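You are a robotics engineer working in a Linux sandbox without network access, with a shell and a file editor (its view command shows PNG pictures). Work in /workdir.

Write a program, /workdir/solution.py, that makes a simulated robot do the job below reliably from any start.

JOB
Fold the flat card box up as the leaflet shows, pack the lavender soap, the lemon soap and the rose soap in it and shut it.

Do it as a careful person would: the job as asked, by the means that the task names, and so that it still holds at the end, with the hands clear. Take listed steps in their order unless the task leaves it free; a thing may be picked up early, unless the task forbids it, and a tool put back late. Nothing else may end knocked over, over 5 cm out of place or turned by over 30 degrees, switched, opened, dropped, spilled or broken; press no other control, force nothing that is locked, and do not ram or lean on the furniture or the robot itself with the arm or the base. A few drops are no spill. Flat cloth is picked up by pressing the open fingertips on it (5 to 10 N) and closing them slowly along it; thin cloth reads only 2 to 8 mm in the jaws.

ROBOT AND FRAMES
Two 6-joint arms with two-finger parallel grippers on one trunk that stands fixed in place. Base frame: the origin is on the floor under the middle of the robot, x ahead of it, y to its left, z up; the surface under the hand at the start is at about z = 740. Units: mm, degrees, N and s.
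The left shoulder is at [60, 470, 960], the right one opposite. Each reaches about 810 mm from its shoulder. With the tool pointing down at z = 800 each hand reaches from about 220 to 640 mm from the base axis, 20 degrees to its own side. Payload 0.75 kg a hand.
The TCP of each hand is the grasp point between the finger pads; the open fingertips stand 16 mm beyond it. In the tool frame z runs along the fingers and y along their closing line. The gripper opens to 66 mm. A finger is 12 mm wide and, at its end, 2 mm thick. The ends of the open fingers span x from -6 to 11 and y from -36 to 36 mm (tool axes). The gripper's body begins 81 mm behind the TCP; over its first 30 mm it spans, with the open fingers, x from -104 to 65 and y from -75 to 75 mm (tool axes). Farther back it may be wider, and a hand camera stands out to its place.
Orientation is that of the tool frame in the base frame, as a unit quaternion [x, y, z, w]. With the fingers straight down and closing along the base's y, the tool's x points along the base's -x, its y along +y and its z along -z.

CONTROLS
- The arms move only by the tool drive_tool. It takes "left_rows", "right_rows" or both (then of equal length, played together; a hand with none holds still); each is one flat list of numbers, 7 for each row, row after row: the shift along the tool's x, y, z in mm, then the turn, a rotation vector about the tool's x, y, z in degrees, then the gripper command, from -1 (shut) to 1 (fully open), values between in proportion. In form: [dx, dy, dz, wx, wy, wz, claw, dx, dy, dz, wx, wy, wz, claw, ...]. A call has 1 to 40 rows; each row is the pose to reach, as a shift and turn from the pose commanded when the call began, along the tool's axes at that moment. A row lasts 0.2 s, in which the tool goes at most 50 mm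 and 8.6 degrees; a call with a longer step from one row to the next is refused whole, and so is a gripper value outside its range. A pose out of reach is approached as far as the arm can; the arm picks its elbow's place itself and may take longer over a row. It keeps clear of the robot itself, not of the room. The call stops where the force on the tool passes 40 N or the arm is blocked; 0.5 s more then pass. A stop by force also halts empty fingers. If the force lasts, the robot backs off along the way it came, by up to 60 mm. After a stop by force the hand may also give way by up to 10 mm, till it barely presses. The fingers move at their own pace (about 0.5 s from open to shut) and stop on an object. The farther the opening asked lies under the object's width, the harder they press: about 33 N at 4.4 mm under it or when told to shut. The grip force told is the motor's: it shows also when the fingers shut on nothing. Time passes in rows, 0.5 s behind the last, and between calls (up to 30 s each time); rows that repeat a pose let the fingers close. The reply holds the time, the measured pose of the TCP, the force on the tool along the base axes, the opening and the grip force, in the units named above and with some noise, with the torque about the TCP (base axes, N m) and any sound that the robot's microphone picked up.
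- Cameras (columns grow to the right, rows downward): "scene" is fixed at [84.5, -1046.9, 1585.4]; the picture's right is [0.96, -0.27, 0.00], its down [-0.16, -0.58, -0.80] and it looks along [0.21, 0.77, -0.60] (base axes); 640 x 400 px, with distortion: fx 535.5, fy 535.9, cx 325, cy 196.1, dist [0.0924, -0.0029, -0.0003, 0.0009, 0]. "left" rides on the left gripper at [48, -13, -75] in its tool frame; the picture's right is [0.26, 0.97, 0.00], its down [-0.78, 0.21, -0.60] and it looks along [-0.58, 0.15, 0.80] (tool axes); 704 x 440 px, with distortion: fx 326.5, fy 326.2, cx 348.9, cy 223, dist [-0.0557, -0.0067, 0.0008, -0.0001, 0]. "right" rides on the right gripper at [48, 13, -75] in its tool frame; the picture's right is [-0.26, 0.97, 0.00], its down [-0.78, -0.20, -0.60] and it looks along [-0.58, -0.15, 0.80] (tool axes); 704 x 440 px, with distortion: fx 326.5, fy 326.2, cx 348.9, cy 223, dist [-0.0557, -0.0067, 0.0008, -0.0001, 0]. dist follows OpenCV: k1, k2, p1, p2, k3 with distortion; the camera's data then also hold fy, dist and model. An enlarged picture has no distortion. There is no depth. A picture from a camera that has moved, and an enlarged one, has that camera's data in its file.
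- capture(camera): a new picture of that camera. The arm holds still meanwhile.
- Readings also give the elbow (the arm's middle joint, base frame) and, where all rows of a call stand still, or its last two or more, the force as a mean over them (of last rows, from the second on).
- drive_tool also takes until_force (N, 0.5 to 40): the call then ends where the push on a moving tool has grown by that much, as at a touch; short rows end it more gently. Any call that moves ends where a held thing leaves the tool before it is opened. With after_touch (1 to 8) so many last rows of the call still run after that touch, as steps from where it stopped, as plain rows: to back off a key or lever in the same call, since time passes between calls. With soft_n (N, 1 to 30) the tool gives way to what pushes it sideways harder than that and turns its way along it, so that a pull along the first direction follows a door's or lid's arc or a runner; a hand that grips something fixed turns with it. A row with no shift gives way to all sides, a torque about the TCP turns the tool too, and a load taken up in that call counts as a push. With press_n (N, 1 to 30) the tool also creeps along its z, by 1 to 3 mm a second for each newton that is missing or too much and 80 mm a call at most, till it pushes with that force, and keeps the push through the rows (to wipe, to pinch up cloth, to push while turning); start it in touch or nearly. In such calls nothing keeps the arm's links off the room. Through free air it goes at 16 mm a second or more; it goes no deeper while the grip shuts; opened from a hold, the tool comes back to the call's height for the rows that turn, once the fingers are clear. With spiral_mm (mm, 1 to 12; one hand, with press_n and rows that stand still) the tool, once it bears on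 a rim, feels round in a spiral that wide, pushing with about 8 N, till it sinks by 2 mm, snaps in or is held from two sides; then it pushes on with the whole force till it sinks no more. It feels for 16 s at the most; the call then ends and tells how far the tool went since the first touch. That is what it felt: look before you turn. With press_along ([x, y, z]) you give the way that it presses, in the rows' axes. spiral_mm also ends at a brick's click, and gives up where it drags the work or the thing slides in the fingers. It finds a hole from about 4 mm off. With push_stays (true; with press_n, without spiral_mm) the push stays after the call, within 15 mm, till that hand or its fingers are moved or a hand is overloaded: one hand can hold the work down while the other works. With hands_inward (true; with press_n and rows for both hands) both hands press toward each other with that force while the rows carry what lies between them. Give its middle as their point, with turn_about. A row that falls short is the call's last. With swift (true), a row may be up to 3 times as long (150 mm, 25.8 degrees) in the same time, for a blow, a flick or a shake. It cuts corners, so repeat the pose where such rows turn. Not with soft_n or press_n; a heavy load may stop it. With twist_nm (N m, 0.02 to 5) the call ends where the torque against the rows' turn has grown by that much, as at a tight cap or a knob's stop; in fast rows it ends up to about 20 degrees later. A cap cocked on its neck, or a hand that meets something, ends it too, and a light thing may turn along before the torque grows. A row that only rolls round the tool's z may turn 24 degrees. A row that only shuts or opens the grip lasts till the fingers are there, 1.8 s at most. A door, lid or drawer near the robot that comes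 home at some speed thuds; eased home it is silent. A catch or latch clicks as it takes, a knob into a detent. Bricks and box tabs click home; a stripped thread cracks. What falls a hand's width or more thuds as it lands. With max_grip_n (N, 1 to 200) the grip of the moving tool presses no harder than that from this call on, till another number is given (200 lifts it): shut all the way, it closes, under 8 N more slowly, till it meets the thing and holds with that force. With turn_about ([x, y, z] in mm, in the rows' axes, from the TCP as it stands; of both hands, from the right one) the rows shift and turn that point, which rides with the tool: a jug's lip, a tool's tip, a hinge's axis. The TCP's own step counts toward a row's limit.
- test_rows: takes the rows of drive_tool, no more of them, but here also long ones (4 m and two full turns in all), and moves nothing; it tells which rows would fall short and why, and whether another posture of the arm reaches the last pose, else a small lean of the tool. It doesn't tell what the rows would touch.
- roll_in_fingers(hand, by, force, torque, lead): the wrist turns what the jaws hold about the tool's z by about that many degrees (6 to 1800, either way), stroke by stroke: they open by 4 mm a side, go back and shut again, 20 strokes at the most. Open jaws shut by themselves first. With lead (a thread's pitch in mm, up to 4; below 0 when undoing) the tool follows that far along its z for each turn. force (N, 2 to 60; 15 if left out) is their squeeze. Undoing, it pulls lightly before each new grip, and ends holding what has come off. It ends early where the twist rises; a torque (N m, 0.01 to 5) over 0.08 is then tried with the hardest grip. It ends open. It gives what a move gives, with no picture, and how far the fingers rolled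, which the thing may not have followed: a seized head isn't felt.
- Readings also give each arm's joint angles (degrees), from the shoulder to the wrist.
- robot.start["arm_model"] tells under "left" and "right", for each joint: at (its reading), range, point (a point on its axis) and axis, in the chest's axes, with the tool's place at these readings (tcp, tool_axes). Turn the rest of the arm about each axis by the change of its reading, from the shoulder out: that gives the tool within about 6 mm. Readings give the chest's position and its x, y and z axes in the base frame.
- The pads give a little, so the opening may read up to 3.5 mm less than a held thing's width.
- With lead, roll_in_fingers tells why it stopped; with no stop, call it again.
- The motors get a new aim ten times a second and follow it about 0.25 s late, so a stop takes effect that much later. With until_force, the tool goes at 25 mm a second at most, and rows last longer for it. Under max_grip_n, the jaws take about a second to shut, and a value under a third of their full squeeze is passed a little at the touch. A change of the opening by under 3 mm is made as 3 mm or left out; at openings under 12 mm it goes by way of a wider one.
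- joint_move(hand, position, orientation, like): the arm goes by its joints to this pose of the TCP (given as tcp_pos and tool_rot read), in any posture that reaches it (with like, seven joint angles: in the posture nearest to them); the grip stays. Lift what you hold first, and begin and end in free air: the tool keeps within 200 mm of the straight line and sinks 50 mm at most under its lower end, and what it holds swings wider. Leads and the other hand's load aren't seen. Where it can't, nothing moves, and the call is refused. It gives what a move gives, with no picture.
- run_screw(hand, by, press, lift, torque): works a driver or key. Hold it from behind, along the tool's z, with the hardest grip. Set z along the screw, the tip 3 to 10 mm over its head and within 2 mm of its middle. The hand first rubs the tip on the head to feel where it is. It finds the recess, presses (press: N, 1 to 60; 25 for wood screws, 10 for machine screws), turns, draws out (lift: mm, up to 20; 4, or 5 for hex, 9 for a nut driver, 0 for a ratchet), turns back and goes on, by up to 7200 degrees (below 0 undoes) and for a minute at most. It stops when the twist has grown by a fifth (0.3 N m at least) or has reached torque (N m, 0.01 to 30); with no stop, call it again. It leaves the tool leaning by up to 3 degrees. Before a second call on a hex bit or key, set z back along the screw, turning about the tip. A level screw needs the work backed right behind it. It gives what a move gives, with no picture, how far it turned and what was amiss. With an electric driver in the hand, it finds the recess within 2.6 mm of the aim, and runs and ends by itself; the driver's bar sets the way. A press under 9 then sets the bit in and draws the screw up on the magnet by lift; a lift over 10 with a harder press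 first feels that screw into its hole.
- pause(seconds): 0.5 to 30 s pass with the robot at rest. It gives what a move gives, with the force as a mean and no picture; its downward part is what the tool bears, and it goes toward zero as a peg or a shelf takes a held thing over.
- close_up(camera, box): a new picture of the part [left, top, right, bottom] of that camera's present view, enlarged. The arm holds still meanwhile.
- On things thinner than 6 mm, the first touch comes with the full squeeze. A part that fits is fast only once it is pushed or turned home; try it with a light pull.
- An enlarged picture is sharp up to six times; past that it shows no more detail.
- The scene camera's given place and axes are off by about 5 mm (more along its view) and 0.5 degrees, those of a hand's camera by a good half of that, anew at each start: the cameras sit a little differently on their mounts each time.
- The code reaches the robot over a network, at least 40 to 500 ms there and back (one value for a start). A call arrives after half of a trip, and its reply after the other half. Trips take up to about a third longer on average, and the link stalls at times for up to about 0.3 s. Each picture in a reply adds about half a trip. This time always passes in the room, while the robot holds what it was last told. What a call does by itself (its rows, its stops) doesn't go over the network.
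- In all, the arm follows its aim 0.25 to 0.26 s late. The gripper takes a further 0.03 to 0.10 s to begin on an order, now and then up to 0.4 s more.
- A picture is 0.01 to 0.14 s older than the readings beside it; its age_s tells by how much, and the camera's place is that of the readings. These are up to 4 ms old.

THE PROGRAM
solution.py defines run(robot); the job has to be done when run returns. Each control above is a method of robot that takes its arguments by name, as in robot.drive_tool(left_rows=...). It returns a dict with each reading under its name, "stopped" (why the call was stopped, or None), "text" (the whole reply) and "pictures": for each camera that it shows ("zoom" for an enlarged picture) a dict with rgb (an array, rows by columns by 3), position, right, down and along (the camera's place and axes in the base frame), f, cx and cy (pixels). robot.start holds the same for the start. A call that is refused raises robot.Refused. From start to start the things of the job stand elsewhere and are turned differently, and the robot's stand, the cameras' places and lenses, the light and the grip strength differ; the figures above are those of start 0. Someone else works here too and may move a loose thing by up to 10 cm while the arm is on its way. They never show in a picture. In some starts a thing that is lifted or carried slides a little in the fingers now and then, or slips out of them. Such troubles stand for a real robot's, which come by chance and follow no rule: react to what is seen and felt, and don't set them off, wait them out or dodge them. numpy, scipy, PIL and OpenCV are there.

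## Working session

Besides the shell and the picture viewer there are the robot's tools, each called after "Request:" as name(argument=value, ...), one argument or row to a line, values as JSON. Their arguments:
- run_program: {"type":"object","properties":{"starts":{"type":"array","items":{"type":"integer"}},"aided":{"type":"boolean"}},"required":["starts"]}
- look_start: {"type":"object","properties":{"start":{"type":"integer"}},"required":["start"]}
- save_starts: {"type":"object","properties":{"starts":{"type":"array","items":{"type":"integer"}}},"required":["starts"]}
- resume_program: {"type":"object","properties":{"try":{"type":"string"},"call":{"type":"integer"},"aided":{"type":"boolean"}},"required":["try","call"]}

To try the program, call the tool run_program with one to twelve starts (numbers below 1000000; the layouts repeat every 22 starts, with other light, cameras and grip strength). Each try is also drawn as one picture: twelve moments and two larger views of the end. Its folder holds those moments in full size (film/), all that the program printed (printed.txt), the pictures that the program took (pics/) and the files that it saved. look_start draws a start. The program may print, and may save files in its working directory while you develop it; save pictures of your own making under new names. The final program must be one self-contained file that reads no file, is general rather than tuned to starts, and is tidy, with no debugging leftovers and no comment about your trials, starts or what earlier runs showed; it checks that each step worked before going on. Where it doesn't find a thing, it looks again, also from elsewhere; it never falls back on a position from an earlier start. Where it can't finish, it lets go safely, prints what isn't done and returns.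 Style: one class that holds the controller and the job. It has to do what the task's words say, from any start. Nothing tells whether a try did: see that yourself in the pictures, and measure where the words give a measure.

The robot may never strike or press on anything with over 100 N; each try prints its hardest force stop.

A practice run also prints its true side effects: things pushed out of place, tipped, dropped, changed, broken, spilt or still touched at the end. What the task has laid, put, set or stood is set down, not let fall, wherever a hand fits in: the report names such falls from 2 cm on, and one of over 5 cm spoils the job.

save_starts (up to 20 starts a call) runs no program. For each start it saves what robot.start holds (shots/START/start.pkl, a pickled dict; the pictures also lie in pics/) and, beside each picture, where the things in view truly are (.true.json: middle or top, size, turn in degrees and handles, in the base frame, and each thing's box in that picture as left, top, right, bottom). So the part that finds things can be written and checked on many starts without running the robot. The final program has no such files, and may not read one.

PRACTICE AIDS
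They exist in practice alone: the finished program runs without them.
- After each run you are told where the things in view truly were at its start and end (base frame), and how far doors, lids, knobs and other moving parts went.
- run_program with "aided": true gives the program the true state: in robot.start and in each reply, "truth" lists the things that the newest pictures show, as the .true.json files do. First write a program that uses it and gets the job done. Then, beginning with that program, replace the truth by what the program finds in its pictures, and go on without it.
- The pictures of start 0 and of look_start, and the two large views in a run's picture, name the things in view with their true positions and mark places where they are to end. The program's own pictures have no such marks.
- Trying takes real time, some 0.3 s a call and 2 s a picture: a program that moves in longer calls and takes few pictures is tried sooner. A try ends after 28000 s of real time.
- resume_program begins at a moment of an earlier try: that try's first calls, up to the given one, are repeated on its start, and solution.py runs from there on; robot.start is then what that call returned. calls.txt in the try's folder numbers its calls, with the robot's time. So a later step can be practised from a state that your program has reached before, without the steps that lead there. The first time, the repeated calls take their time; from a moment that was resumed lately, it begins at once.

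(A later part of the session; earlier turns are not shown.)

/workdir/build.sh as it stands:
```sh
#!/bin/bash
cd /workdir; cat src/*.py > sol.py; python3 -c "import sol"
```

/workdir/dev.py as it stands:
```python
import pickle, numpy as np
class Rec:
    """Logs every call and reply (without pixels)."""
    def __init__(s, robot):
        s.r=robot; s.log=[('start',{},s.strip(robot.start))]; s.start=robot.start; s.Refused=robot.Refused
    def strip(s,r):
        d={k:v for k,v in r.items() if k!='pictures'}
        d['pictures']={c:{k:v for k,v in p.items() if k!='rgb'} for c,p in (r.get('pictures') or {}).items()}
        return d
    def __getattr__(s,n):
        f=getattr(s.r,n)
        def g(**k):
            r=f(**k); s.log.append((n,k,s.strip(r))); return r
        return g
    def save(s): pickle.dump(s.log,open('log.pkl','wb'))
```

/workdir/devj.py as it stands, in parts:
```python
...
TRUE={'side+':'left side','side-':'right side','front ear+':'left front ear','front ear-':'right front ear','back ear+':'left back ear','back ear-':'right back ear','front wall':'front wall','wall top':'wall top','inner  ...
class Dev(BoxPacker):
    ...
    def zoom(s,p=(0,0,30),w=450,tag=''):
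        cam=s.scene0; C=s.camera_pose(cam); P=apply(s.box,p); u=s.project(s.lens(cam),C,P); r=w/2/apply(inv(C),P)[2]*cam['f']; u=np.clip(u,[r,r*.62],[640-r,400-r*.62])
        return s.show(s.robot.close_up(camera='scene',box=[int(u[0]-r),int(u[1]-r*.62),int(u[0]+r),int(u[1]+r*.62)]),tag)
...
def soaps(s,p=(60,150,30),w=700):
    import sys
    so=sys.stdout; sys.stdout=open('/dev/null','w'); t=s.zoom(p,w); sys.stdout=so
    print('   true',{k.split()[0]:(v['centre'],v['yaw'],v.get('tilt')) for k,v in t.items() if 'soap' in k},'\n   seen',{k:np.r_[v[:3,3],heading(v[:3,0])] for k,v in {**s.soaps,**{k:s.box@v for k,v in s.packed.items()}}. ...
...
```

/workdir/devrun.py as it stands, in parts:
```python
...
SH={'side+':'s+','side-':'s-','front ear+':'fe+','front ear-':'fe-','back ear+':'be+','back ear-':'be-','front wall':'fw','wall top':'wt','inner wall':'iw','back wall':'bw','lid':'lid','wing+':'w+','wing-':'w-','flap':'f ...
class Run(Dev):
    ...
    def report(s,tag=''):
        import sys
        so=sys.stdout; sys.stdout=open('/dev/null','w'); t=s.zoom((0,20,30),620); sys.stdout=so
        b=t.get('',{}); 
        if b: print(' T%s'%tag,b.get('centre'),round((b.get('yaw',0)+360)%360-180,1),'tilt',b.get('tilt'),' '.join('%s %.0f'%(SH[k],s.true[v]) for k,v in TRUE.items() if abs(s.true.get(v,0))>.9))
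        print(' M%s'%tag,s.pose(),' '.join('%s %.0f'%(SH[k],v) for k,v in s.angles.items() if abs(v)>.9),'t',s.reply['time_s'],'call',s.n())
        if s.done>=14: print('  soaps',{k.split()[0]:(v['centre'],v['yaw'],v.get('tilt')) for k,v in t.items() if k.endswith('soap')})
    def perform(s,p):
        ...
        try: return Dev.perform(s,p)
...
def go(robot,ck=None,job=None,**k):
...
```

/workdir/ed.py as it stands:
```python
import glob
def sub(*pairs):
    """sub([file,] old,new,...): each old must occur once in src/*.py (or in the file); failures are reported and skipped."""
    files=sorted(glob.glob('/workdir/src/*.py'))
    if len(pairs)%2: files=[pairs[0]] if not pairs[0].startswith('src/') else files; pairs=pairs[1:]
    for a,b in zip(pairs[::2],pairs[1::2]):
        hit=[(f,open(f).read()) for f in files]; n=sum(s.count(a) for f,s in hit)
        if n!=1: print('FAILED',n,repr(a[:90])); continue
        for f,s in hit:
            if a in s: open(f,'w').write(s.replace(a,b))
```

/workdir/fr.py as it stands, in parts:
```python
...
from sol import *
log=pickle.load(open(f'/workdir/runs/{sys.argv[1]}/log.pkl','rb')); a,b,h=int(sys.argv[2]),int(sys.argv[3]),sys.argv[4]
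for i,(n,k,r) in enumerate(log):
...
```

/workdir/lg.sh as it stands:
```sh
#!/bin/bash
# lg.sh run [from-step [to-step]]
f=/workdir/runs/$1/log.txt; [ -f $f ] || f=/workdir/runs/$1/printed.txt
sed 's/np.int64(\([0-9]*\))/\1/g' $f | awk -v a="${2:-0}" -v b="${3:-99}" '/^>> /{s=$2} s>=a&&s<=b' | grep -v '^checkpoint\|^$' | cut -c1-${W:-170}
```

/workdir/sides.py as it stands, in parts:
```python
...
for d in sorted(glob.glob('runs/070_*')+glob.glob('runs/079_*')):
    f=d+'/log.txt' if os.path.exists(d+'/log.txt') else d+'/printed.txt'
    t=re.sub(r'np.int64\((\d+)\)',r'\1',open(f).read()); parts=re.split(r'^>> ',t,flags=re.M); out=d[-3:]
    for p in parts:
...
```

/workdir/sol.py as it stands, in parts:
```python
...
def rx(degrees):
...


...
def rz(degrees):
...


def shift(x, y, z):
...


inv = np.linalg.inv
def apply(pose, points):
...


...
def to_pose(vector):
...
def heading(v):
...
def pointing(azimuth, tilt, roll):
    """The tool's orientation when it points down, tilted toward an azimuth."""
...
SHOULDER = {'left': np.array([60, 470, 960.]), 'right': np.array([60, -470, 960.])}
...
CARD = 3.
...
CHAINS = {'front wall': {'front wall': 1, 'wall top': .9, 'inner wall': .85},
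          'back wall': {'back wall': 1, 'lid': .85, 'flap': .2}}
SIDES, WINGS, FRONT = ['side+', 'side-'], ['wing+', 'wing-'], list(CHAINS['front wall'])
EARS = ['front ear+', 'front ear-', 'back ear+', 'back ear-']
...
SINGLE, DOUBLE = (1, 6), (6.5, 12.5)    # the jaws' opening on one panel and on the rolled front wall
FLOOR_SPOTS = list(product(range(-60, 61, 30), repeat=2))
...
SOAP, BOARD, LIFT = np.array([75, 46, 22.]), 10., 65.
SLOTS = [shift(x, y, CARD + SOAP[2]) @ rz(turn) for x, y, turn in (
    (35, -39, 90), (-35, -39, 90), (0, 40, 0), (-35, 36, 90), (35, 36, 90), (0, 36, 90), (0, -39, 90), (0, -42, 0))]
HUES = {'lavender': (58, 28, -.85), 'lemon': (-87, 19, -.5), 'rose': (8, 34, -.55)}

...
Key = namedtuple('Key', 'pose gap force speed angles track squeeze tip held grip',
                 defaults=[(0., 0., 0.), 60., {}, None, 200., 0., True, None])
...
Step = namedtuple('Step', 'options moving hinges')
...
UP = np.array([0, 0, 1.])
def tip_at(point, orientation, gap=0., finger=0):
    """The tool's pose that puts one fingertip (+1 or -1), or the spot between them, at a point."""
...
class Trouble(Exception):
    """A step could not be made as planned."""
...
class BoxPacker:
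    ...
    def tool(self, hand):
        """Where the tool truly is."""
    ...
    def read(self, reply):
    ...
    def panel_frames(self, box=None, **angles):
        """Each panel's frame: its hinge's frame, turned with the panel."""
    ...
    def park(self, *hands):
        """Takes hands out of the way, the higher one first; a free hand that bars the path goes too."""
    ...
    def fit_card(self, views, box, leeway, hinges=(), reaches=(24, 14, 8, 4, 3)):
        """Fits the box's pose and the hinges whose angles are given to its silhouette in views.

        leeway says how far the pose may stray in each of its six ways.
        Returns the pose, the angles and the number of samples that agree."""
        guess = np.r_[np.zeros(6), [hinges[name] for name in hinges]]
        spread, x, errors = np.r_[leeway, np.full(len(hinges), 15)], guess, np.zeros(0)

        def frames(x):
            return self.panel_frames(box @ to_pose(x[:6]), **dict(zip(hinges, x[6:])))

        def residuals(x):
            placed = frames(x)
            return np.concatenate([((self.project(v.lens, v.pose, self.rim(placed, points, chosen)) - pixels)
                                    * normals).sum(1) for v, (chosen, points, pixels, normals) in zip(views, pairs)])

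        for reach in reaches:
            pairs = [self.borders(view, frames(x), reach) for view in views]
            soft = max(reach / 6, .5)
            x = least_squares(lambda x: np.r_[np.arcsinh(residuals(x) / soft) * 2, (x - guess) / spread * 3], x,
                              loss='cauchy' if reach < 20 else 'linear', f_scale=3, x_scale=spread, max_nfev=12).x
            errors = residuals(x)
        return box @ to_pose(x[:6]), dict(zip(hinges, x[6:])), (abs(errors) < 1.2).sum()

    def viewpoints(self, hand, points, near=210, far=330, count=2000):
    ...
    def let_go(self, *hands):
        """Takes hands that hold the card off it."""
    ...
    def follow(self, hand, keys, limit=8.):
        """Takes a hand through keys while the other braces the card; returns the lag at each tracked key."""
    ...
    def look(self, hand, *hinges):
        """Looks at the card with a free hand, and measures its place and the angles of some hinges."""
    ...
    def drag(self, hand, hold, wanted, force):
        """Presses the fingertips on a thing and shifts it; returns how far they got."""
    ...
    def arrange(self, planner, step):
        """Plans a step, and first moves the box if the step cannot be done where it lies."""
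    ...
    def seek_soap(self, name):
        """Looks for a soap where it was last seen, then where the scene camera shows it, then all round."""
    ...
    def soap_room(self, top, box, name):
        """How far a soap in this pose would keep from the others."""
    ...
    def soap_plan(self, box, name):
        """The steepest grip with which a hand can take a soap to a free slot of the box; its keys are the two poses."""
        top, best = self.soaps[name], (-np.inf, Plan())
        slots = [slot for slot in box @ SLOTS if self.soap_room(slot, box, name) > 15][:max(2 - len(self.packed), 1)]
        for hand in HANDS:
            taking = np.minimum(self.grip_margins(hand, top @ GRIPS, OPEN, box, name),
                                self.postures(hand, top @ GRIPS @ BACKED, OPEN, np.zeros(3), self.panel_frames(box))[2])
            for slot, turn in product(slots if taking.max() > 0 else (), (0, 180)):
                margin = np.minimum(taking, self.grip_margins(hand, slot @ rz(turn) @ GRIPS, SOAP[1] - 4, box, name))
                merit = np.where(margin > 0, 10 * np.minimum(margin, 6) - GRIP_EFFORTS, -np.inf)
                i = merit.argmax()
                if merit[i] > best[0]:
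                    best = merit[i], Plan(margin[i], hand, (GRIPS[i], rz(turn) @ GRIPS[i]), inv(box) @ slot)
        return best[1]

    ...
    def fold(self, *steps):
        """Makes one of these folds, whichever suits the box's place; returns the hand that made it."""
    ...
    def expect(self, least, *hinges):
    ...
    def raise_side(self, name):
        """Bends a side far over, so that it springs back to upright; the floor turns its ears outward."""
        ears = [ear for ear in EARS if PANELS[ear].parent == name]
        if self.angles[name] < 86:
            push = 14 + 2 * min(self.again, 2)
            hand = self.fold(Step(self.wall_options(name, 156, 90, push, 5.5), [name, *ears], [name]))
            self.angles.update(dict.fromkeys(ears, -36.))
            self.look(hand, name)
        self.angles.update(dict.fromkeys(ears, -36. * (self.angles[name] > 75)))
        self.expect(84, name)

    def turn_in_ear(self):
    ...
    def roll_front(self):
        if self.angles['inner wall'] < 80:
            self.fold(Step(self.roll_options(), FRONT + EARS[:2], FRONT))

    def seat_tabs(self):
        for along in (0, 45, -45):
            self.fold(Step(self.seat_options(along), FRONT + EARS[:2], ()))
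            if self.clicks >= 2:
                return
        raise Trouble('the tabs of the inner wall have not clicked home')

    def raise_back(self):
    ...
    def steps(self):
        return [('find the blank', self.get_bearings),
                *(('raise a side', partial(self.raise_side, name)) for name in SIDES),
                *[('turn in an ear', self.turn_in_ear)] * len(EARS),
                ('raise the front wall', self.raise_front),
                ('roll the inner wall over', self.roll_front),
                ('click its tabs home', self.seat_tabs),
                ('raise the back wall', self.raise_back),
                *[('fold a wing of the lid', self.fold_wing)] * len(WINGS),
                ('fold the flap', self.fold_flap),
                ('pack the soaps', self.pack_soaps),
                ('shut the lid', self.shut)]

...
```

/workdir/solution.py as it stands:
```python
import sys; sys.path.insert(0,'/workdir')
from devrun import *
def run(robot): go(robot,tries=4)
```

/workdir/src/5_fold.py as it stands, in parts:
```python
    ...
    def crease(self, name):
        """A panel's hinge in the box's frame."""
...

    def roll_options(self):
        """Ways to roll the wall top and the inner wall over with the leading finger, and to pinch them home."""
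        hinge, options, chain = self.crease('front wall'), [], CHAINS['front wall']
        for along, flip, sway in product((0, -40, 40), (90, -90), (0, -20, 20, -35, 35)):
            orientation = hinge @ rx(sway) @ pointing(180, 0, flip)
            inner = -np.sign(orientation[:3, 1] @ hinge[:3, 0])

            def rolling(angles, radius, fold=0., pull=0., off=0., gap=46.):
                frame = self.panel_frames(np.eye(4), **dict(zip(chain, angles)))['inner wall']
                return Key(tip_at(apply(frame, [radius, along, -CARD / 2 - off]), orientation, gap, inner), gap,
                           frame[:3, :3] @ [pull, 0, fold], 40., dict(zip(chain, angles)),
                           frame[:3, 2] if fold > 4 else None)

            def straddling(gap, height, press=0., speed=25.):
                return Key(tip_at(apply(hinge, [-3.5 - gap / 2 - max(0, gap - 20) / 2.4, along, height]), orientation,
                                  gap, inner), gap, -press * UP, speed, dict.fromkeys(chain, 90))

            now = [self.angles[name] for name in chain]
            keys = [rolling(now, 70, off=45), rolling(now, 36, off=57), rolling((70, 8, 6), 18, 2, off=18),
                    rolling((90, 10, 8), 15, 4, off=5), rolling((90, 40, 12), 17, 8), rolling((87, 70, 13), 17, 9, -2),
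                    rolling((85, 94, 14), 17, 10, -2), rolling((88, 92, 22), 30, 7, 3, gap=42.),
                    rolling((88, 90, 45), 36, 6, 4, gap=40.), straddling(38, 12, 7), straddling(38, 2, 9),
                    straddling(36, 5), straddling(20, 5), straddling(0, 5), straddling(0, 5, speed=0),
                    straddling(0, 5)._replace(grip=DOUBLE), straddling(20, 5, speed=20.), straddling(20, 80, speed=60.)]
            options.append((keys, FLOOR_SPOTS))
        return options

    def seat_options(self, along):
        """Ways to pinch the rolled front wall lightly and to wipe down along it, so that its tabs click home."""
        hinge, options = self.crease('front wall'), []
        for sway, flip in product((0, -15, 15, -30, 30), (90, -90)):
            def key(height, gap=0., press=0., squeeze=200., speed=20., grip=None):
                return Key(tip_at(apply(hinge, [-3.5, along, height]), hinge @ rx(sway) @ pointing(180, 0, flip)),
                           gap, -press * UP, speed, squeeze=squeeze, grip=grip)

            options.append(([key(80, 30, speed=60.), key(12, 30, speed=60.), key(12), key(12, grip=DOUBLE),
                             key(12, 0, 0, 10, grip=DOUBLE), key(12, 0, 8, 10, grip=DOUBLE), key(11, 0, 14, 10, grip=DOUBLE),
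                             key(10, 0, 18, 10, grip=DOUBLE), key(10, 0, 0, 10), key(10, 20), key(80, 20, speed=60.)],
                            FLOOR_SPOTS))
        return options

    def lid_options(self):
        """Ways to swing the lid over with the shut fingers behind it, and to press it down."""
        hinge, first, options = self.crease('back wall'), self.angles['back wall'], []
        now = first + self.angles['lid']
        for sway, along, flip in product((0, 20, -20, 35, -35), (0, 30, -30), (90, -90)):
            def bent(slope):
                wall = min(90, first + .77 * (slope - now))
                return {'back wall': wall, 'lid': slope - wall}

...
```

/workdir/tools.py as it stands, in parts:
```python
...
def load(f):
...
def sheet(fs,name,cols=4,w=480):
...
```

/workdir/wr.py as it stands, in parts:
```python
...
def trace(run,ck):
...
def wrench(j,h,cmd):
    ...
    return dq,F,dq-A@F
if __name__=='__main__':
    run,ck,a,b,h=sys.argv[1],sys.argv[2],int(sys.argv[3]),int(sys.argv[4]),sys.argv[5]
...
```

```bash
cd /workdir; W=210 ./lg.sh 079_start174 7 9 | sed 's/ s+ [0-9]* s- [0-9]*//; s/[fb]e[+-] [0-9]* //g' | cut -c1-170 | head -34; for s in 161 163; do W=200 ./lg.sh 079_start$s 13 14 | sed 's/ s+ [0-9]* s- [0-9]*//; s/[fb]e[+-] [0-9]* //g' | grep -v "fit\|soaps\|M!\|T!" | cut -c1-130 | head -24; done
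```

```text
>> 7 raise the front wall real 819 cpu 31
  ['fw'] m 10 left hold [  0. -54.   3.] tilt 13 k [ -0. 166.   3.] q [  51.   38.   93.    5.   44. -131.] call 181
   fit [142, 142, 142] {} [-3.5  0.6 -0.1]
 8:-3/-1/12 4:0/-1/7 10:-2/-1/9 10:0/-1/6 10:-0/-1/14 10:0/-1/14 10:1/-1/15 10:1/-1/15 10:0/-0/15
   fit [203, 202, 204, 204] {'fw': 32} [ 2.  -3.  -0.4]
Trouble: the front wall has come to only 32 degrees
 T! [348.0, -69.0, 741.0] 2.0 tilt 0 fw 49 wt 10
 M! [351.6 -77.9 743.5   0.7] fw 32 wt 2 t 544.5 call 210
   fit [179, 205, 202, 202] {'fw': 53} [-2.6  5.4  0.4]
  ['fw'] m 10 left hold [  0. -54.   3.] tilt 5 k [ -0. 117.  84.] q [  58.   44.   62.    3.   69. -122.] call 215
   fit [136, 134, 134] {} [ 2.1 -3.1 -0.5]
 10:-6/-2/12 10:-2/-2/13 10:0/-2/14 10:1/-2/15 10:0/-2/16
   fit [169, 180, 179, 180] {'fw': 54} [ 1.5  2.3 -0.3]
 T [348.0, -70.0, 741.0] 2.0 tilt 0 fw 49 wt 9
 M [352.6 -73.2 743.5   0.4] fw 54 wt 2 t 595.9 call 232
>> 8 roll the inner wall over real 1254 cpu 37
  ['fw', 'wt', 'iw'] m 10 left hold [ -0. -60.   3.] tilt 14 k [ -0. 120.  73.] q [  58.   51.   64.    0.   64. -122.] call 232
   fit [168, 168, 168] {} [ 1.4 -3.3  0.1]
 12:-3/-2/17 13:-2/-2/11 14:-1/-2/13 22:-2/-2/15 45:0/-2/8
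 T [348.0, -70.0, 741.0] 2.0 tilt 0 fw 90 wt 70 iw 109
 M [354.  -76.5 743.5   0.5] fw 90 wt 90 iw 90 t 642.2 call 251
>> 9 click its tabs home real 1378 cpu 38
  [] m 10 left hold [-30. -30.   3.] tilt 22 k [ 0. 93. 14.] q [  57.   51.   66.    0.   64. -122.] call 251
   fit [143, 142, 142] {} [-2.9  3.1  0.2]
  ! 672.3 stopped in row 7 (left hand): the force on the tool passed its limit at 40 N (the readings are from after the stop); the commanded pose is now the measured one 
Trouble: stopped in row 7 (left hand): the force on the tool passed its limit at 40 N (the readings are from after the stop); the commanded pose is now the measured one
 T! [348.0, -70.0, 741.0] 2.0 tilt 0 fw 58 wt 55 iw 66
 M! [351.1 -73.5 743.5   0.7] fw 90 wt 90 iw 90 t 672.3 call 261
   fit [83, 84, 84] {} [-0.9 15.9 -0.2]
   fit [160, 161, 160] {} [  1.2 -17.6   0.3]
  [] m 10 left hold [ 60. -60.   3.] tilt 11 k [-0. 93. 14.] q [ 62.  46.  76. -17.  52.  73.] call 271
   fit [129, 130, 130] {} [-1.1  1.3 -0. ]
  ! 712.9 stopped in row 7 (left hand): the force on the tool passed its limit at 41 N (the readings are from after the stop); the commanded pose is now the measured one 
Trouble: stopped in row 7 (left hand): the force on the tool passed its limit at 41 N (the readings are from after the stop); the commanded pose is now the measured one
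>> 13 fold the flap real 1925 cpu 64
  ['bw', 'flap'] m 10 right hold [-6. 91. 20.] tilt 0 k [  -0. -301.  147.] q [ 35.  24. 106. -37.  70.  40.] call 293
 T [348.0, -71.0, 741.0] 17.0 tilt 0 fw 90 wt 83 iw 97 flap 77
 M [345.2 -73.6 742.8  15.2] fw 90 wt 90 iw 90 bw 22 lid 4 w+ 90 w- 90 flap 76 t 803.8 call 301
   see lavender [452.1  92.2 774.8  41.2]
   see lavender [455.1  95.5 774.8  42. ]
   set down left [ 35.  -39.    9.5] tilt 25 gap 45.2
   see lavender [ 387.4 -111.2  766.3  103.6]
   see lemon [502.1  30.2 774.8  36.8]
   see lemon [502.4  29.  774.8  36. ]
   set down right [-35.  -39.    9.5] tilt 25 gap 45.0
   see lemon [ 317.1 -121.   766.3  106. ]
   see rose [553.7 -32.9 774.8  42.8]
drag left [-91.7  99.1   0. ] -> [-90.7 101.1  -0. ] tilt 36
   see rose [462.9  67.5 774.8  42. ]
Trouble: there is no place for the box where the hands can work on it
   see rose None
   see rose None
   see rose [468.9  68.2 774.8  38.4]
Trouble: there is no place for the box where the hands can work on it
   see rose [462.4  68.3 774.8  41.6]
Trouble: there is no place for the box where the hands can work on it
   see rose [461.7  68.8 774.8  41.6]
Trouble: there is no place for the box where the hands can work on it
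>> 13 fold the flap real 1707 cpu 47
  ['bw', 'flap'] m 10 right hold [ 5. 89. 20.] tilt 0 k [  -0. -308.  139.] q [ 38.  21. 108. -27.  73.  49.] call 272
 T [369.0, -44.0, 741.0] 1.0 tilt 0 fw 90 wt 81 iw 99 w- 89 flap 77
 M [366.1 -40.8 741.8   1.8] fw 90 wt 90 iw 90 bw 23 lid 4 w+ 90 w- 90 flap 76 t 729.2 call 280
   see lavender [510.3 165.9 773.8  54.8]
   see lavender [509.8 161.  773.8  52.4]
   set down left [-35.  -39.    9.5] tilt 14 gap 45.5
   see lavender [326.4 -78.8 765.3  93.6]
   see lemon [578.  111.4 773.8  48.8]
   see lemon [571.7 108.6 773.8  50. ]
   set down left [ 35.  -39.   12.7] tilt 19 gap 48.3
   see lemon [397.6 -78.4 765.3  90. ]
   see rose [636.9  64.5 773.8  54. ]
drag left [-121.4   88.2    0. ] -> [-127.2   92.    -0. ] tilt 48
   see rose [639.5  64.4 773.8  52.8]
drag left [-119.5   90.7    0. ] -> [-125.1   96.1   -0. ] tilt 48
   see rose [631.8  68.  773.8  54.8]
drag left [-110.3   77.8    0. ] -> [-116.9   84.6   -0. ] tilt 48
   see rose [625.8  72.7 773.8  57.2]
drag left [-113.5   73.1    0. ] -> [-109.7   74.4   -0. ] tilt 30
   see rose [514.3 144.7 773.8  52.8]
Trouble: there is no place for the box where the hands can work on it
   see rose [516.4 144.5 773.8  54.4]
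Trouble: there is no place for the box where the hands can work on it
```

```bash
cd /workdir; cat tt.py; W=230 ./lg.sh 079_start172 11 15 | sed 's/[fb]e[+-] [0-9]* //g; s/fw 90 wt [0-9]* iw [0-9]* //' | grep -v "soaps\|   see\|set down\|^drag" | cut -c1-150 | head -32
```

```text
"""tt.py run ck a b x y yaw: both tips in the box's frame"""
from wr import *
run,ck,a,b=sys.argv[1],sys.argv[2],int(sys.argv[3]),int(sys.argv[4]); x,y,t=map(float,sys.argv[5:8])
for i,j,r,cmd,k in trace(run,ck):
    if a<=i<=b:
        j.box=shift(x,y,j.box[2,3])@rz(t); print(i,*['%s %s F%s'%(h[0],j.tip(h),(np.array(r[h+'_contact_force'])@j.box[:3,:3]).round()) for h in HANDS])
>> 11 fold a wing of the lid real 1528 cpu 41
  ['bw', 'w+'] m 10 right hold [ 1. 95. 20.] tilt 0 k [ 113. -249.  133.] q [ 15.   8. 118.  37.  37.  49.] call 262
   fit [240, 242, 240, 242] {'bw': 31} [ 1.8 -0.5 -0. ]
 T [366.0, -42.0, 741.0] 2.0 tilt 0 s+ 89 s- 91 w+ 89 flap -5
 M [368.6 -44.6 740.5   1.5] s+ 90 s- 94 bw 31 lid 5 w+ 90 flap 1 t 746.2 call 271
>> 12 fold a wing of the lid real 1662 cpu 43
  ['bw', 'w-'] m 9 right hold [-0. 96. 20.] tilt 0 k [-110. -252.  130.] q [ 13.   6. 125.  36.  66. 111.] call 271
   fit [111, 111, 111, 112] {'bw': 32} [-1.2  0.5  1.8]
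 T [366.0, -41.0, 741.0] 2.0 tilt 0 s+ 89 s- 91 w- 88 flap -5
 M [367.4 -44.2 740.5   3.4] s+ 90 s- 94 bw 32 lid 5 w+ 90 w- 90 flap 1 t 775.1 call 279
>> 13 fold the flap real 1747 cpu 44
  ['bw', 'flap'] m 10 right hold [ 4. 95. 20.] tilt 0 k [  -0. -300.  151.] q [ 39.  23. 105. -29.  77.  48.] call 279
   fit [305, 301, 302, 303] {'bw': 25} [ 1.2  0.6 -0.8]
 T [367.0, -41.0, 741.0] 2.0 tilt 0 s+ 89 s- 91 lid 2 w- 88 flap 77
 M [368.6 -43.5 740.5   2.6] s+ 90 s- 94 bw 25 lid 4 w+ 90 w- 90 flap 76 t 803.2 call 287
   fit [237, 243, 236] {} [ 1.7 -2.1 -0.3]
   fit [186, 185, 187] {} [-0.7  1.8 -0.1]
   fit [193, 193, 192] {} [0.4 0.1 0.2]
   fit [172, 172, 172] {} [-0.4  0.6 -0.1]
 T [367.0, -41.0, 741.0] 2.0 tilt 0 s+ 89 s- 91 bw 27 flap 77
 M [369.5 -43.1 740.5   2.3] s+ 90 s- 94 bw 25 lid 4 w+ 90 w- 90 flap 76 t 916.7 call 338
>> 15 shut the lid real 1994 cpu 55
  ['bw', 'lid'] m 10 right hold [ 0. 93. 20.] tilt 0 k [   0. -283.  117.] q [ 26.   8. 113.  54.  53.  -8.] call 338
   fit [178, 178, 178] {} [-2.  -1.4  0.1]
 7:-2/-1/6 9:-0/-1/6 13:0/-1/6 17:-0/-1/8 21:-0/-1/8 30:0/-1/9 42:1/-1/10 54:11/7/19 65:27/8/36  ! 969.3 stopped in row 3 (right hand): the force on t
Trouble: stopped in row 3 (right hand): the force on the tool passed its limit at 40 N (the readings are from after the stop); the commanded pose is n
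 T! [377.0, 8.0, 741.0] 2.0 tilt 0 s+ 89 s- 89 wt 81 iw 98 bw 91 lid 40 w+ 89 w- 78 flap 77
 M! [367.5 -44.6 740.5   2.4] s+ 90 s- 94 bw 90 lid 65 w+ 90 w- 90 flap 76 t 969.3 call 356
   fit [107, 132, 162, 147] {'bw': 2, 'lid': 54} [13.2  8.5 -0.3]
  ['bw', 'lid'] m 10 right hold [-0. 93. 20.] tilt 0 k [   0. -147.  181.] q [ 34.  19. 107.  60.  44. -10.] call 361
Trouble: the left hand does not hold the card as it should
 T! [377.0, 14.0, 741.0] 1.0 tilt 0 s+ 89 s- 89 bw 42
```

```bash
cd /workdir; cat > st.py <<'EOF'
"""st.py 'glob' step key...: true values after a step"""
import glob,re,os,sys
def logs(pat):
    for d in sorted(glob.glob('runs/'+pat)):
        f=d+'/log.txt' if os.path.exists(d+'/log.txt') else d+'/printed.txt'
        t=re.sub(r'np.int64\((\d+)\)',r'\1',open(f).read()); yield d[5:],{p.split(' ')[0]:p for p in re.split(r'^>> ',t,flags=re.M)}
if __name__=='__main__':
  for d,P in logs(sys.argv[1]):
    out=[]
    for spec in sys.argv[2:]:
        n,k=spec.split(':'); T=re.findall(r'^ T .*',P.get(n,''),re.M); out.append((re.findall(' '+re.escape(k)+r' (-?\d+)',T[-1]) or ['?'])[0] if T else '-')
    if set(out)!={'-'}: print(d[-3:],*out,end=' | ')
EOF
python3 st.py '07[09]_*' 12:w+ 12:w- 12:s+ 12:s- 13:flap; echo; cat wr.py; python3 tt.py 079_start174 9 251 261 351.1 -73.5 0.7 | cut -c1-140;  grep -n "" runs/079_start174/calls.txt | sed -n 251,262p | tr '\n' ' '
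```

```text
132 88 ? 89 91 77 | 133 ? ? 90 91 77 | 134 ? ? 91 91 78 | 135 ? 89 89 91 77 | 140 89 ? 91 91 77 | 142 ? ? 91 91 77 | 143 ? 90 91 90 77 | 145 ? 89 90 91 78 | 146 90 ? 89 92 77 | 158 90 ? 89 91 76 | 161 89 ? 90 90 77 | 163 ? 89 90 90 77 | 168 ? ? 89 91 78 | 170 ? ? 90 91 76 | 172 ? 88 89 91 77 | 173 ? 90 91 91 76 | 175 91 ? 90 91 76 | 
"""wr.py run ck a b : wrench from commanded-minus-measured joints (commanded pose integrated from the rows)"""
from ds import *
import sys
np.set_printoptions(precision=1,suppress=True,linewidth=200)
def trace(run,ck):
    log=pickle.load(open(f'/workdir/runs/{run}/log.pkl','rb')); j=Run.__new__(Run); j.__dict__.update(pickle.load(open(f'/workdir/runs/{run}/{ck}.pkl','rb')))
    cmd=dict(j.commanded)
    for i in range(j.calls+1,len(log)):
        n,k,r=log[i]
        if 'left_tcp_pos' not in r: continue
        BoxPacker.read(j,r)
        for h in HANDS:
            if n=='drive_tool' and h+'_rows' in k: cmd[h]=cmd[h]@to_pose(np.array(k[h+'_rows'][-7:-1]))
            if r['stopped']: cmd[h]=j.fk(h,j.joints[h]+.7*j.sag(j.joints[h]))
            if n=='joint_move' and k['hand']==h: cmd[h]=shift(*k['position']); cmd[h][:3,:3]=Rotation.from_quat(k['orientation']).as_matrix()
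        yield i,j,r,cmd,k
def wrench(j,h,cmd):
    q=j.joints[h]; dq=j.ik(h,cmd)-q-j.sag(q)
    A=np.array([j.yielding(h,q,f) for f in np.eye(3)]).T
    w=1/JOINT_FRICTION; F=np.linalg.lstsq(A*w[:,None],dq*w,rcond=None)[0]
    return dq,F,dq-A@F
if __name__=='__main__':
    run,ck,a,b,h=sys.argv[1],sys.argv[2],int(sys.argv[3]),int(sys.argv[4]),sys.argv[5]
    B=shift(*eval(sys.argv[6])[:2],0)@rz(eval(sys.argv[6])[2]) if len(sys.argv)>6 else None
    for i,j,r,cmd,k in trace(run,ck):
        if a<=i<=b:
            if B is not None: B[2,3]=j.box[2,3]; j.box=B
            dq,F,res=wrench(j,h,cmd[h]); T=inv(j.box)@j.tool(h)
            print(i,'tip',j.tip(h),'z',(T[:3,2]*57.3).round(),'dq',dq,'F',F@j.box[:3,:3],'res',res,'g',r[h+'_opening'])
252 l [ 4.6 91.4 82.3] F[ 1. -2. -4.] r [  0.  -59.9  28.9] F[-2. -0. -6.]
253 l [ -8.  513.8 300.2] F[ 7. -2.  4.] r [  0.8 -58.6  30.6] F[-0.  0. -5.]
254 l [ -8.8 514.  299.7] F[ 5. -1.  1.] r [-29.2 -31.9  27.4] F[0. 1. 4.]
255 l [ -8.9 514.  299.6] F[ 4. -1.  1.] r [-26.8 -32.    5.8] F[0. 1. 3.]
256 l [ -9.1 514.1 299.6] F[ 4. -1.  1.] r [-26.4 -31.9   3.1] F[-1.  0. 27.]
257 l [-21.5 124.2 154. ] F[-4.  7.  0.] r [-26.3 -31.9   3. ] F[-1.  0. 28.]
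259 l [ 1.4 94.  82.8] F[-4. 11.  2.] r [-26.3 -31.9   3. ] F[-1. -0. 27.]
260 l [ 1.8 86.9 49. ] F[ 4. -7.  3.] r [-26.1 -32.    3.3] F[ 1. -1.  4.]
251:251 642.3 s close_up 252:252 645.7 s drive_tool 253:253 651.3 s drive_tool 254:254 658.4 s drive_tool 255:255 659.4 s drive_tool 256:256 661.8 s drive_tool 257:257 666.0 s drive_tool 258:258 666.1 s capture 259:259 669.9 s drive_tool 260:260 672.3 s drive_tool 261:261 672.4 s close_up 262:262 674.1 s drive_tool 
```

```bash
cd /workdir; ls runs/079_start174/pics | grep png | tr '\n' ' ' | cut -c1-1500; cat ds.py | head -30; grep -n "def sheet" -A12 tools.py
```

```text
000_left.png 000_right.png 000_scene.png 001_scene.png 004_scene.png 008_right.png 011_right.png 013_right.png 016_zoom.png 020_scene.png 023_scene.png 026_right.png 028_right.png 031_right.png 033_right.png 036_right.png 038_right.png 041_right.png 046_left.png 048_left.png 051_left.png 053_left.png 056_left.png 058_left.png 060_left.png 076_zoom.png 083_right.png 106_right.png 107_zoom.png 117_right.png 123_left.png 146_left.png 147_zoom.png 156_right.png 164_zoom.png 173_left.png 175_left.png 182_zoom.png 189_right.png 196_zoom.png 205_left.png 210_right.png 217_zoom.png 226_left.png 248_left.png 249_zoom.png 254_left.png 260_left.png 271_left.png 272_zoom.png 280_left.png 293_zoom.png 300_left.png 303_zoom.png 312_right.png 314_right.png 319_left.png 323_zoom.png 331_right.png 336_left.png 337_zoom.png 343_right.png 348_left.png 351_zoom.png 
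"""Views of a run as the program had them, with the truth."""
from devrun import *
import tools,glob,json
class R0: start={}
def views(run,kinds=('left','right','scene'),first=1):
    log=pickle.load(open(f'/workdir/runs/{run}/log.pkl','rb'))
    cks=sorted((pickle.load(open(f,'rb')) for f in glob.glob(f'/workdir/runs/{run}/[0-9]*.pkl')),key=lambda d:d['calls'])
    files=[f for f in sorted(glob.glob(f'/workdir/runs/{run}/pics/*.png')) if not f.split('/')[-1].startswith('000')]
    k=0; base=cks[0]['calls']-0 if False else 0
    for i,(n,a,r) in enumerate(log):
        if n not in('capture','close_up'): continue
        f=files[k]; k+=1; cam=a['camera']
        if n=='close_up' or cam not in kinds: continue
        past=[c for c in cks if c['calls']<=i]
        if len(past)<first: continue
        j=Run.__new__(Run); j.__dict__.update(pickle.loads(pickle.dumps(past[-1] if past else cks[0])))
        pic=dict(r['pictures'][cam]); pic['rgb']=cv2.imread(f)[:,:,::-1].copy()
        class RB:
            def capture(s,camera): return {'pictures':{cam:pic}}
        j.robot=RB(); v=j.capture(cam)
        t={x['name'].replace('flat card box','').strip():x for x in r.get('truth',[])}
        yield i,f,cam,j,v,t
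def true_soaps(t): return {k.split()[0]:shift(*v['centre'][:2],v['centre'][2]+11)@rz(v['yaw']) for k,v in t.items() if k.endswith(' soap')}
18:def sheet(fs,name,cols=4,w=480):
19-    ims=[]
20-    for f in fs:
21-        m=cv2.imread(f) if isinstance(f,str) else np.ascontiguousarray(f[:,:,::-1])
22-        m=cv2.resize(m,(w,w*5//8),interpolation=cv2.INTER_AREA)
23-        if isinstance(f,str): cv2.putText(m,f.split('/')[-1][:-4],(4,16),0,.5,(0,0,255),2)
24-        ims.append(m)
25-    while len(ims)%cols: ims.append(ims[0]*0)
26-    cv2.imwrite(f'/workdir/v/{name}.png',np.vstack([np.hstack(ims[i:i+cols]) for i in range(0,len(ims),cols)]))
```

```bash
cd /workdir; python3 -c "
import tools
tools.sheet(['runs/079_start174/pics/%s.png'%n for n in ('272_zoom','280_left','293_zoom','300_left')],'s',2,480)"; cat > ang.py <<'EOF'
"""ang.py run a b names: true angles in the replies"""
import pickle,sys
from devj import TRUE
from devrun import SH
log=pickle.load(open(f'/workdir/runs/{sys.argv[1]}/log.pkl','rb')); R={v:k for k,v in SH.items()}
for i,(n,k,r) in enumerate(log):
    if int(sys.argv[2])<=i<=int(sys.argv[3]) and 'truth' in r:
        t={x['name'].replace('flat card box','').strip():x for x in r['truth']}
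        v=[t.get(TRUE[R[s]],{}).get('now') for s in sys.argv[4:]]
        if n in('capture','close_up') or '-a' in sys.argv: print(i,n[:5],r.get('time_s'),v,end=' | ')
EOF
python3 ang.py 079_start174 232 275 fw wt iw; echo; python3 st.py '07[09]_*' 8:fw 8:wt 8:iw
```

```text
232 close None [49.2, 8.9, 0.9] | 239 captu None [49.2, 8.9, 0.9] | 251 close None [89.8, 69.6, 108.7] | 258 captu None [52.2, 53.2, 64.1] | 261 close None [57.6, 55.4, 65.7] | 269 captu None [None, None, 64.1] | 271 captu None [52.2, 54.9, 64.1] | 
132 90 70 108 | 133 90 70 108 | 134 90 70 108 | 135 90 70 109 | 139 90 70 108 | 140 90 70 108 | 142 90 70 108 | 143 90 70 108 | 145 90 70 108 | 146 90 70 108 | 158 90 75 104 | 161 90 70 109 | 163 90 70 108 | 168 90 70 109 | 170 90 70 108 | 172 90 70 108 | 173 90 70 108 | 174 90 70 109 | 175 90 70 108 | 
```

View /workdir/v/s.png

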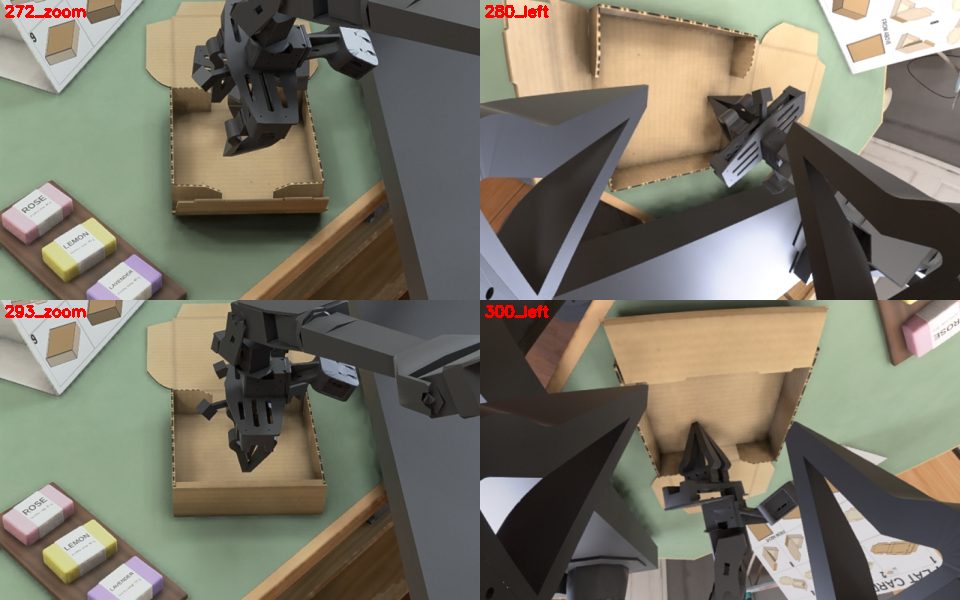

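```bash
cd /workdir; python3 - <<'EOF'
from st import *
for d,P in logs('07[09]_*'):
    if '9' in P: print(d[-3:],re.findall(r'k \[ *(-?\d+)',P['8'])[:1],len(re.findall(r'\[\] m',P['9'])),P['8'].count('click'),P['9'].count('click')-1,end=' | ')
EOF
echo; python3 - <<'EOF'
from wr import *
L=list(open('runs/079_start163/calls.txt'))
for i,j,r,cmd,k in trace('079_start163','14'):
    if 315<=i<=356 and r['left_opening']<3 and apply(j.tool('left'),TIP)[2]<790:
        dq,F,res=wrench(j,'left',cmd['left']); print(i,apply(j.tool('left'),TIP),'F',F,'q',j.joints['left'].round())
EOF
```

```text
132 ['0'] 1 0 2 | 133 ['-0'] 1 0 2 | 134 ['-0'] 1 0 2 | 135 ['-0'] 1 0 2 | 139 ['-40'] 1 0 2 | 140 ['-0'] 1 0 2 | 142 ['0'] 1 0 2 | 143 ['0'] 1 0 2 | 145 ['0'] 1 0 2 | 146 ['-0'] 1 0 2 | 158 ['-0'] 1 0 2 | 161 ['0'] 1 0 2 | 163 ['-0'] 1 0 2 | 168 ['0'] 1 0 2 | 170 ['-0'] 1 0 2 | 172 ['40'] 1 0 2 | 173 ['0'] 1 0 2 | 174 ['-0'] 4 0 1 | 175 ['-0'] 1 0 2 | 
315 [639.7  62.4 780.1] F [ 3.1 -1.7 -4.2] q [29. 61. 56. 49. 25. 27.]
316 [511.4 154.7 764.2] F [-0.4  1.5  5.7] q [ 27.  39. 106. 111.  20. -41.]
317 [512.7 155.5 764.8] F [-10.6   8.2  10.8] q [ 26.  39. 106. 111.  20. -42.]
318 [512.8 155.3 765.8] F [-5.1  4.4  9.1] q [ 27.  39. 106. 111.  20. -41.]
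319 [512.4 154.5 766.9] F [-0.9  1.4  3.4] q [ 26.  39. 106. 111.  21. -42.]
324 [640.   62.3 780.6] F [-1.5  1.9  3. ] q [29. 61. 56. 47. 25. 29.]
325 [641.7  62.  780.4] F [ 0.   0.7 -3.8] q [29. 61. 55. 48. 25. 28.]
326 [515.4 157.5 764.1] F [0.4 1.  7.4] q [ 26.  39. 106. 109.  20. -40.]
327 [514.8 157.5 764.5] F [ 4.7 -1.9  5. ] q [ 26.  39. 106. 109.  20. -40.]
328 [516.1 158.  765.9] F [10.2 -6.1 -1.7] q [ 26.  39. 106. 109.  21. -39.]
329 [516.6 158.1 766.1] F [0.5 0.3 4.5] q [ 26.  39. 106. 109.  21. -40.]
330 [517.3 158.5 789. ] F [11.9 -7.1  2.3] q [ 26.  36. 106. 100.  19. -30.]
334 [632.8  64.7 781.1] F [ 7.6 -5.6 -4.2] q [29. 60. 59. 51. 24. 25.]
335 [634.9  63.5 780.4] F [ 2.9 -2.2 -4.1] q [29. 60. 58. 51. 24. 25.]
336 [517.8 148.  764.7] F [10.  -5.9  0.9] q [ 27.  40. 104. 107.  20. -37.]
337 [518.4 148.1 766. ] F [ 2.  -0.9  1.8] q [ 27.  40. 104. 108.  20. -38.]
338 [517.6 148.1 765.6] F [ 17.5 -11.9  -4.5] q [ 27.  40. 104. 107.  20. -38.]
339 [518.  148.1 767. ] F [ 16.  -11.1  -2.2] q [ 27.  40. 104. 107.  20. -37.]
344 [623.7  72.9 778.6] F [ 3.3 -2.4 -4.3] q [ 38.  65.  39. -14.  49. 120.]
345 [625.3  72.1 778.1] F [  4.6  -3.4 -11.2] q [ 38.  66.  38. -14.  49. 121.]
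346 [515.7 146.5 777.6] F [-2.8  0.5 -3. ] q [ 40.  38.  94. -31.  22. 141.]
```

```bash
cd /workdir; cat > /tmp/e1.py <<'EOF'
from ed import sub
s=open('src/5_fold.py').read()
a=s.index("    def roll_options(self):"); b=s.index("    def lid_options(self):")
s=s[:a]+'''    def roll_options(self):
        """Ways to roll the wall top and the inner wall over with the leading finger, and to pinch them home.

        Then the jaws wipe down the wall with a light squeeze, so that its tabs click into their slots.
        A wall that was rolled before and has sprung open is caught between the fingers instead."""
        hinge, options, chain = self.crease('front wall'), [], CHAINS['front wall']
        now, wiped = [self.angles[name] for name in chain], (0, 40, -40)[self.again // 2 % 3]
        for along, flip, sway in product((0, -40, 40), (90, -90), (0, -20, 20, -35, 35)):
            orientation = hinge @ rx(sway) @ pointing(180, 0, flip)
            inner = -np.sign(orientation[:3, 1] @ hinge[:3, 0])

            def rolling(angles, radius, fold=0., pull=0., off=0., gap=46.):
                frame = self.panel_frames(np.eye(4), **dict(zip(chain, angles)))['inner wall']
                return Key(tip_at(apply(frame, [radius, along, -CARD / 2 - off]), orientation, gap, inner), gap,
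                           frame[:3, :3] @ [pull, 0, fold], 40., dict(zip(chain, angles)),
                           frame[:3, 2] if fold > 4 else None)

            def catching(distance, height, lean=35., push=0.):
                return Key(tip_at(apply(hinge, [distance, along, height]), hinge @ rx(sway) @ pointing(180, lean, flip),
                                  40, -inner), 40., -push * hinge[:3, 0], 30.)

            def straddling(gap, height, press=0., speed=25., place=along, **more):
                middle = apply(hinge, [-3.5 - max(0, gap - 20) / 2.4, place, height])
                return Key(tip_at(middle, orientation), gap, -press * UP, speed, dict.fromkeys(chain, 90), **more)

            if now[2] < 45:
                keys = [rolling(now, 70, off=45), rolling(now, 36, off=57), rolling((70, 8, 6), 18, 2, off=18),
                        rolling((90, 10, 8), 15, 4, off=5), rolling((90, 40, 12), 17, 8), rolling((87, 70, 13), 17, 9, -2),
                        rolling((85, 94, 14), 17, 10, -2), rolling((88, 92, 22), 30, 7, 3, gap=42.),
                        rolling((88, 90, 45), 36, 6, 4, gap=40.)]
            else:
                keys = [catching(75, 65), catching(60, 34), catching(28, 32), catching(3, 35, push=5),
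                        catching(4, 28, 0, 3)]
            keys += [straddling(38, 12, 7), straddling(38, 2, 9), straddling(36, 5), straddling(20, 5), straddling(0, 5),
                     straddling(0, 5, speed=0), straddling(0, 5, grip=DOUBLE), straddling(20, 5)]
            wiping = partial(straddling, speed=20., place=wiped)
            keys += [wiping(20, 12), wiping(0, 12), wiping(0, 12, grip=DOUBLE),
                     *(wiping(0, height, press, squeeze=10., grip=DOUBLE)
                       for height, press in ((12, 0), (12, 8), (11, 14), (10, 18), (10, 0))),
                     wiping(20, 10), wiping(20, 80, speed=60.)]
            options.append((keys, FLOOR_SPOTS))
        return options

'''+s[b:]
open('src/5_fold.py','w').write(s)
sub('''        if self.angles['inner wall'] < 80:
            self.fold(Step(self.roll_options(), FRONT + EARS[:2], FRONT))

    def seat_tabs(self):
        for along in (0, 45, -45):
            self.fold(Step(self.seat_options(along), FRONT + EARS[:2], ()))
            if self.clicks >= 2:
                return
        raise Trouble('the tabs of the inner wall have not clicked home')
''','''        """Rolls the front wall over, and wipes it down till both its tabs have been heard to click."""
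        if self.angles['inner wall'] >= 45 and self.angles['front wall'] < 78:
            self.angles.update({'wall top': 54., 'inner wall': 64.})
        plan = self.arrange(self.best_plan, Step(self.roll_options(), FRONT + EARS[:2], FRONT[:1]))
        self.perform(plan._replace(keys=plan.keys[:-1]))
        for _ in range(2):
            if self.clicks < 2:
                self.follow(plan.hand, plan.keys[-10:-1])
        self.follow(plan.hand, plan.keys[-1:])
        if self.clicks < 2:
            raise Trouble('the tabs of the inner wall have not clicked home')
''',
'''                ('roll the inner wall over', self.roll_front),
                ('click its tabs home', self.seat_tabs),
''','''                ('roll the inner wall over and click it home', self.roll_front),
''',
# sides
'''            self.angles.update(dict.fromkeys(ears, -36.))
            self.look(hand, name)
        self.angles.update(dict.fromkeys(ears, -36. * (self.angles[name] > 75)))
        self.expect(84, name)
''','''            self.angles.update(dict.fromkeys(ears, -28.))
            self.look(hand, name)
        self.angles.update(dict.fromkeys(ears, np.clip(3.7 * (84 - self.angles[name]), -37, 0)))
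        self.angles[name] = min(self.angles[name], 92.)
        self.expect(84, name)
''',
'''        return box @ to_pose(x[:6]), dict(zip(hinges, x[6:])), (abs(errors) < 1.2).sum()
''','''        return box @ to_pose(x[:6]), dict(zip(hinges, x[6:])), (abs(errors) < 1.2).sum() * (abs(x - guess)[6:] < 25).all()
''',
# slots
'''SLOTS = [shift(x, y, CARD + SOAP[2]) @ rz(turn) for x, y, turn in (
    (35, -39, 90), (-35, -39, 90), (0, 40, 0), (-35, 36, 90), (35, 36, 90), (0, 36, 90), (0, -39, 90), (0, -42, 0))]''',
'''SLOTS = [shift(x, y, CARD + SOAP[2]) @ rz(turn) for x, y, turn in (
    (35, -41, 90), (-35, -41, 90), (0, 40, 0), (0, 45, 0), (-35, 36, 90), (35, 36, 90), (0, 36, 90), (0, -41, 90),
    (0, -42, 0), (45, -41, 90), (-45, -41, 90))]''',
'''        slots = [slot for slot in box @ SLOTS if self.soap_room(slot, box, name) > 15][:max(2 - len(self.packed), 1)]
''','''        slots = [slot for least in (15, 11, 7) for slot in box @ SLOTS if self.soap_room(slot, box, name) > least]
        slots = slots[:max(2 - len(self.packed), 1) + self.again]
''')
EOF
python3 /tmp/e1.py; ./build.sh; sed -i 's/s.done>=14/s.done>=13/' devrun.py
(cat head.txt; cat <<'EOF'
def job(j):
    j.let_go(); j.park('right')
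    def rose():
        t=j.zoom(apply(inv(j.box),[630,60,760]),300)['rose soap']; return np.array(t['centre'])
    import sys
    show=Dev.show; Dev.show=lambda s,r,tag='':{x['name']:x for x in r.get('truth',[])}
    j.seek_soap('rose'); top=j.soaps['rose']; off=top[:3,3]-rose(); way=top[:3,1]*np.sign(top[1,1])
    for tilt,roll,sway,f in ((48,0,0,4),(42,90,0,4),(55,0,0,4),(48,45,0,4),(48,90,0,8),(48,-90,0,4)):
        p=rose(); m=p+off; s=1 if p[0]>628 else -1
        pose=tip_at(m,pointing(heading(m-SHOULDER['left'])+sway,tilt,roll))
        try: j.drag('left',inv(j.box)@pose,way*22*s,f)
        except Trouble as e: print(e); j.let_go()
        print(tilt,roll,f,'soap moved',(rose()-p)@way*s)
def run(robot): go(robot,'079_start163/14',job)
EOF
) > solution.py; grep "checkpoint 14" runs/079_start163/log.txt
```

```text
checkpoint 14 call 280 t 729.2
```

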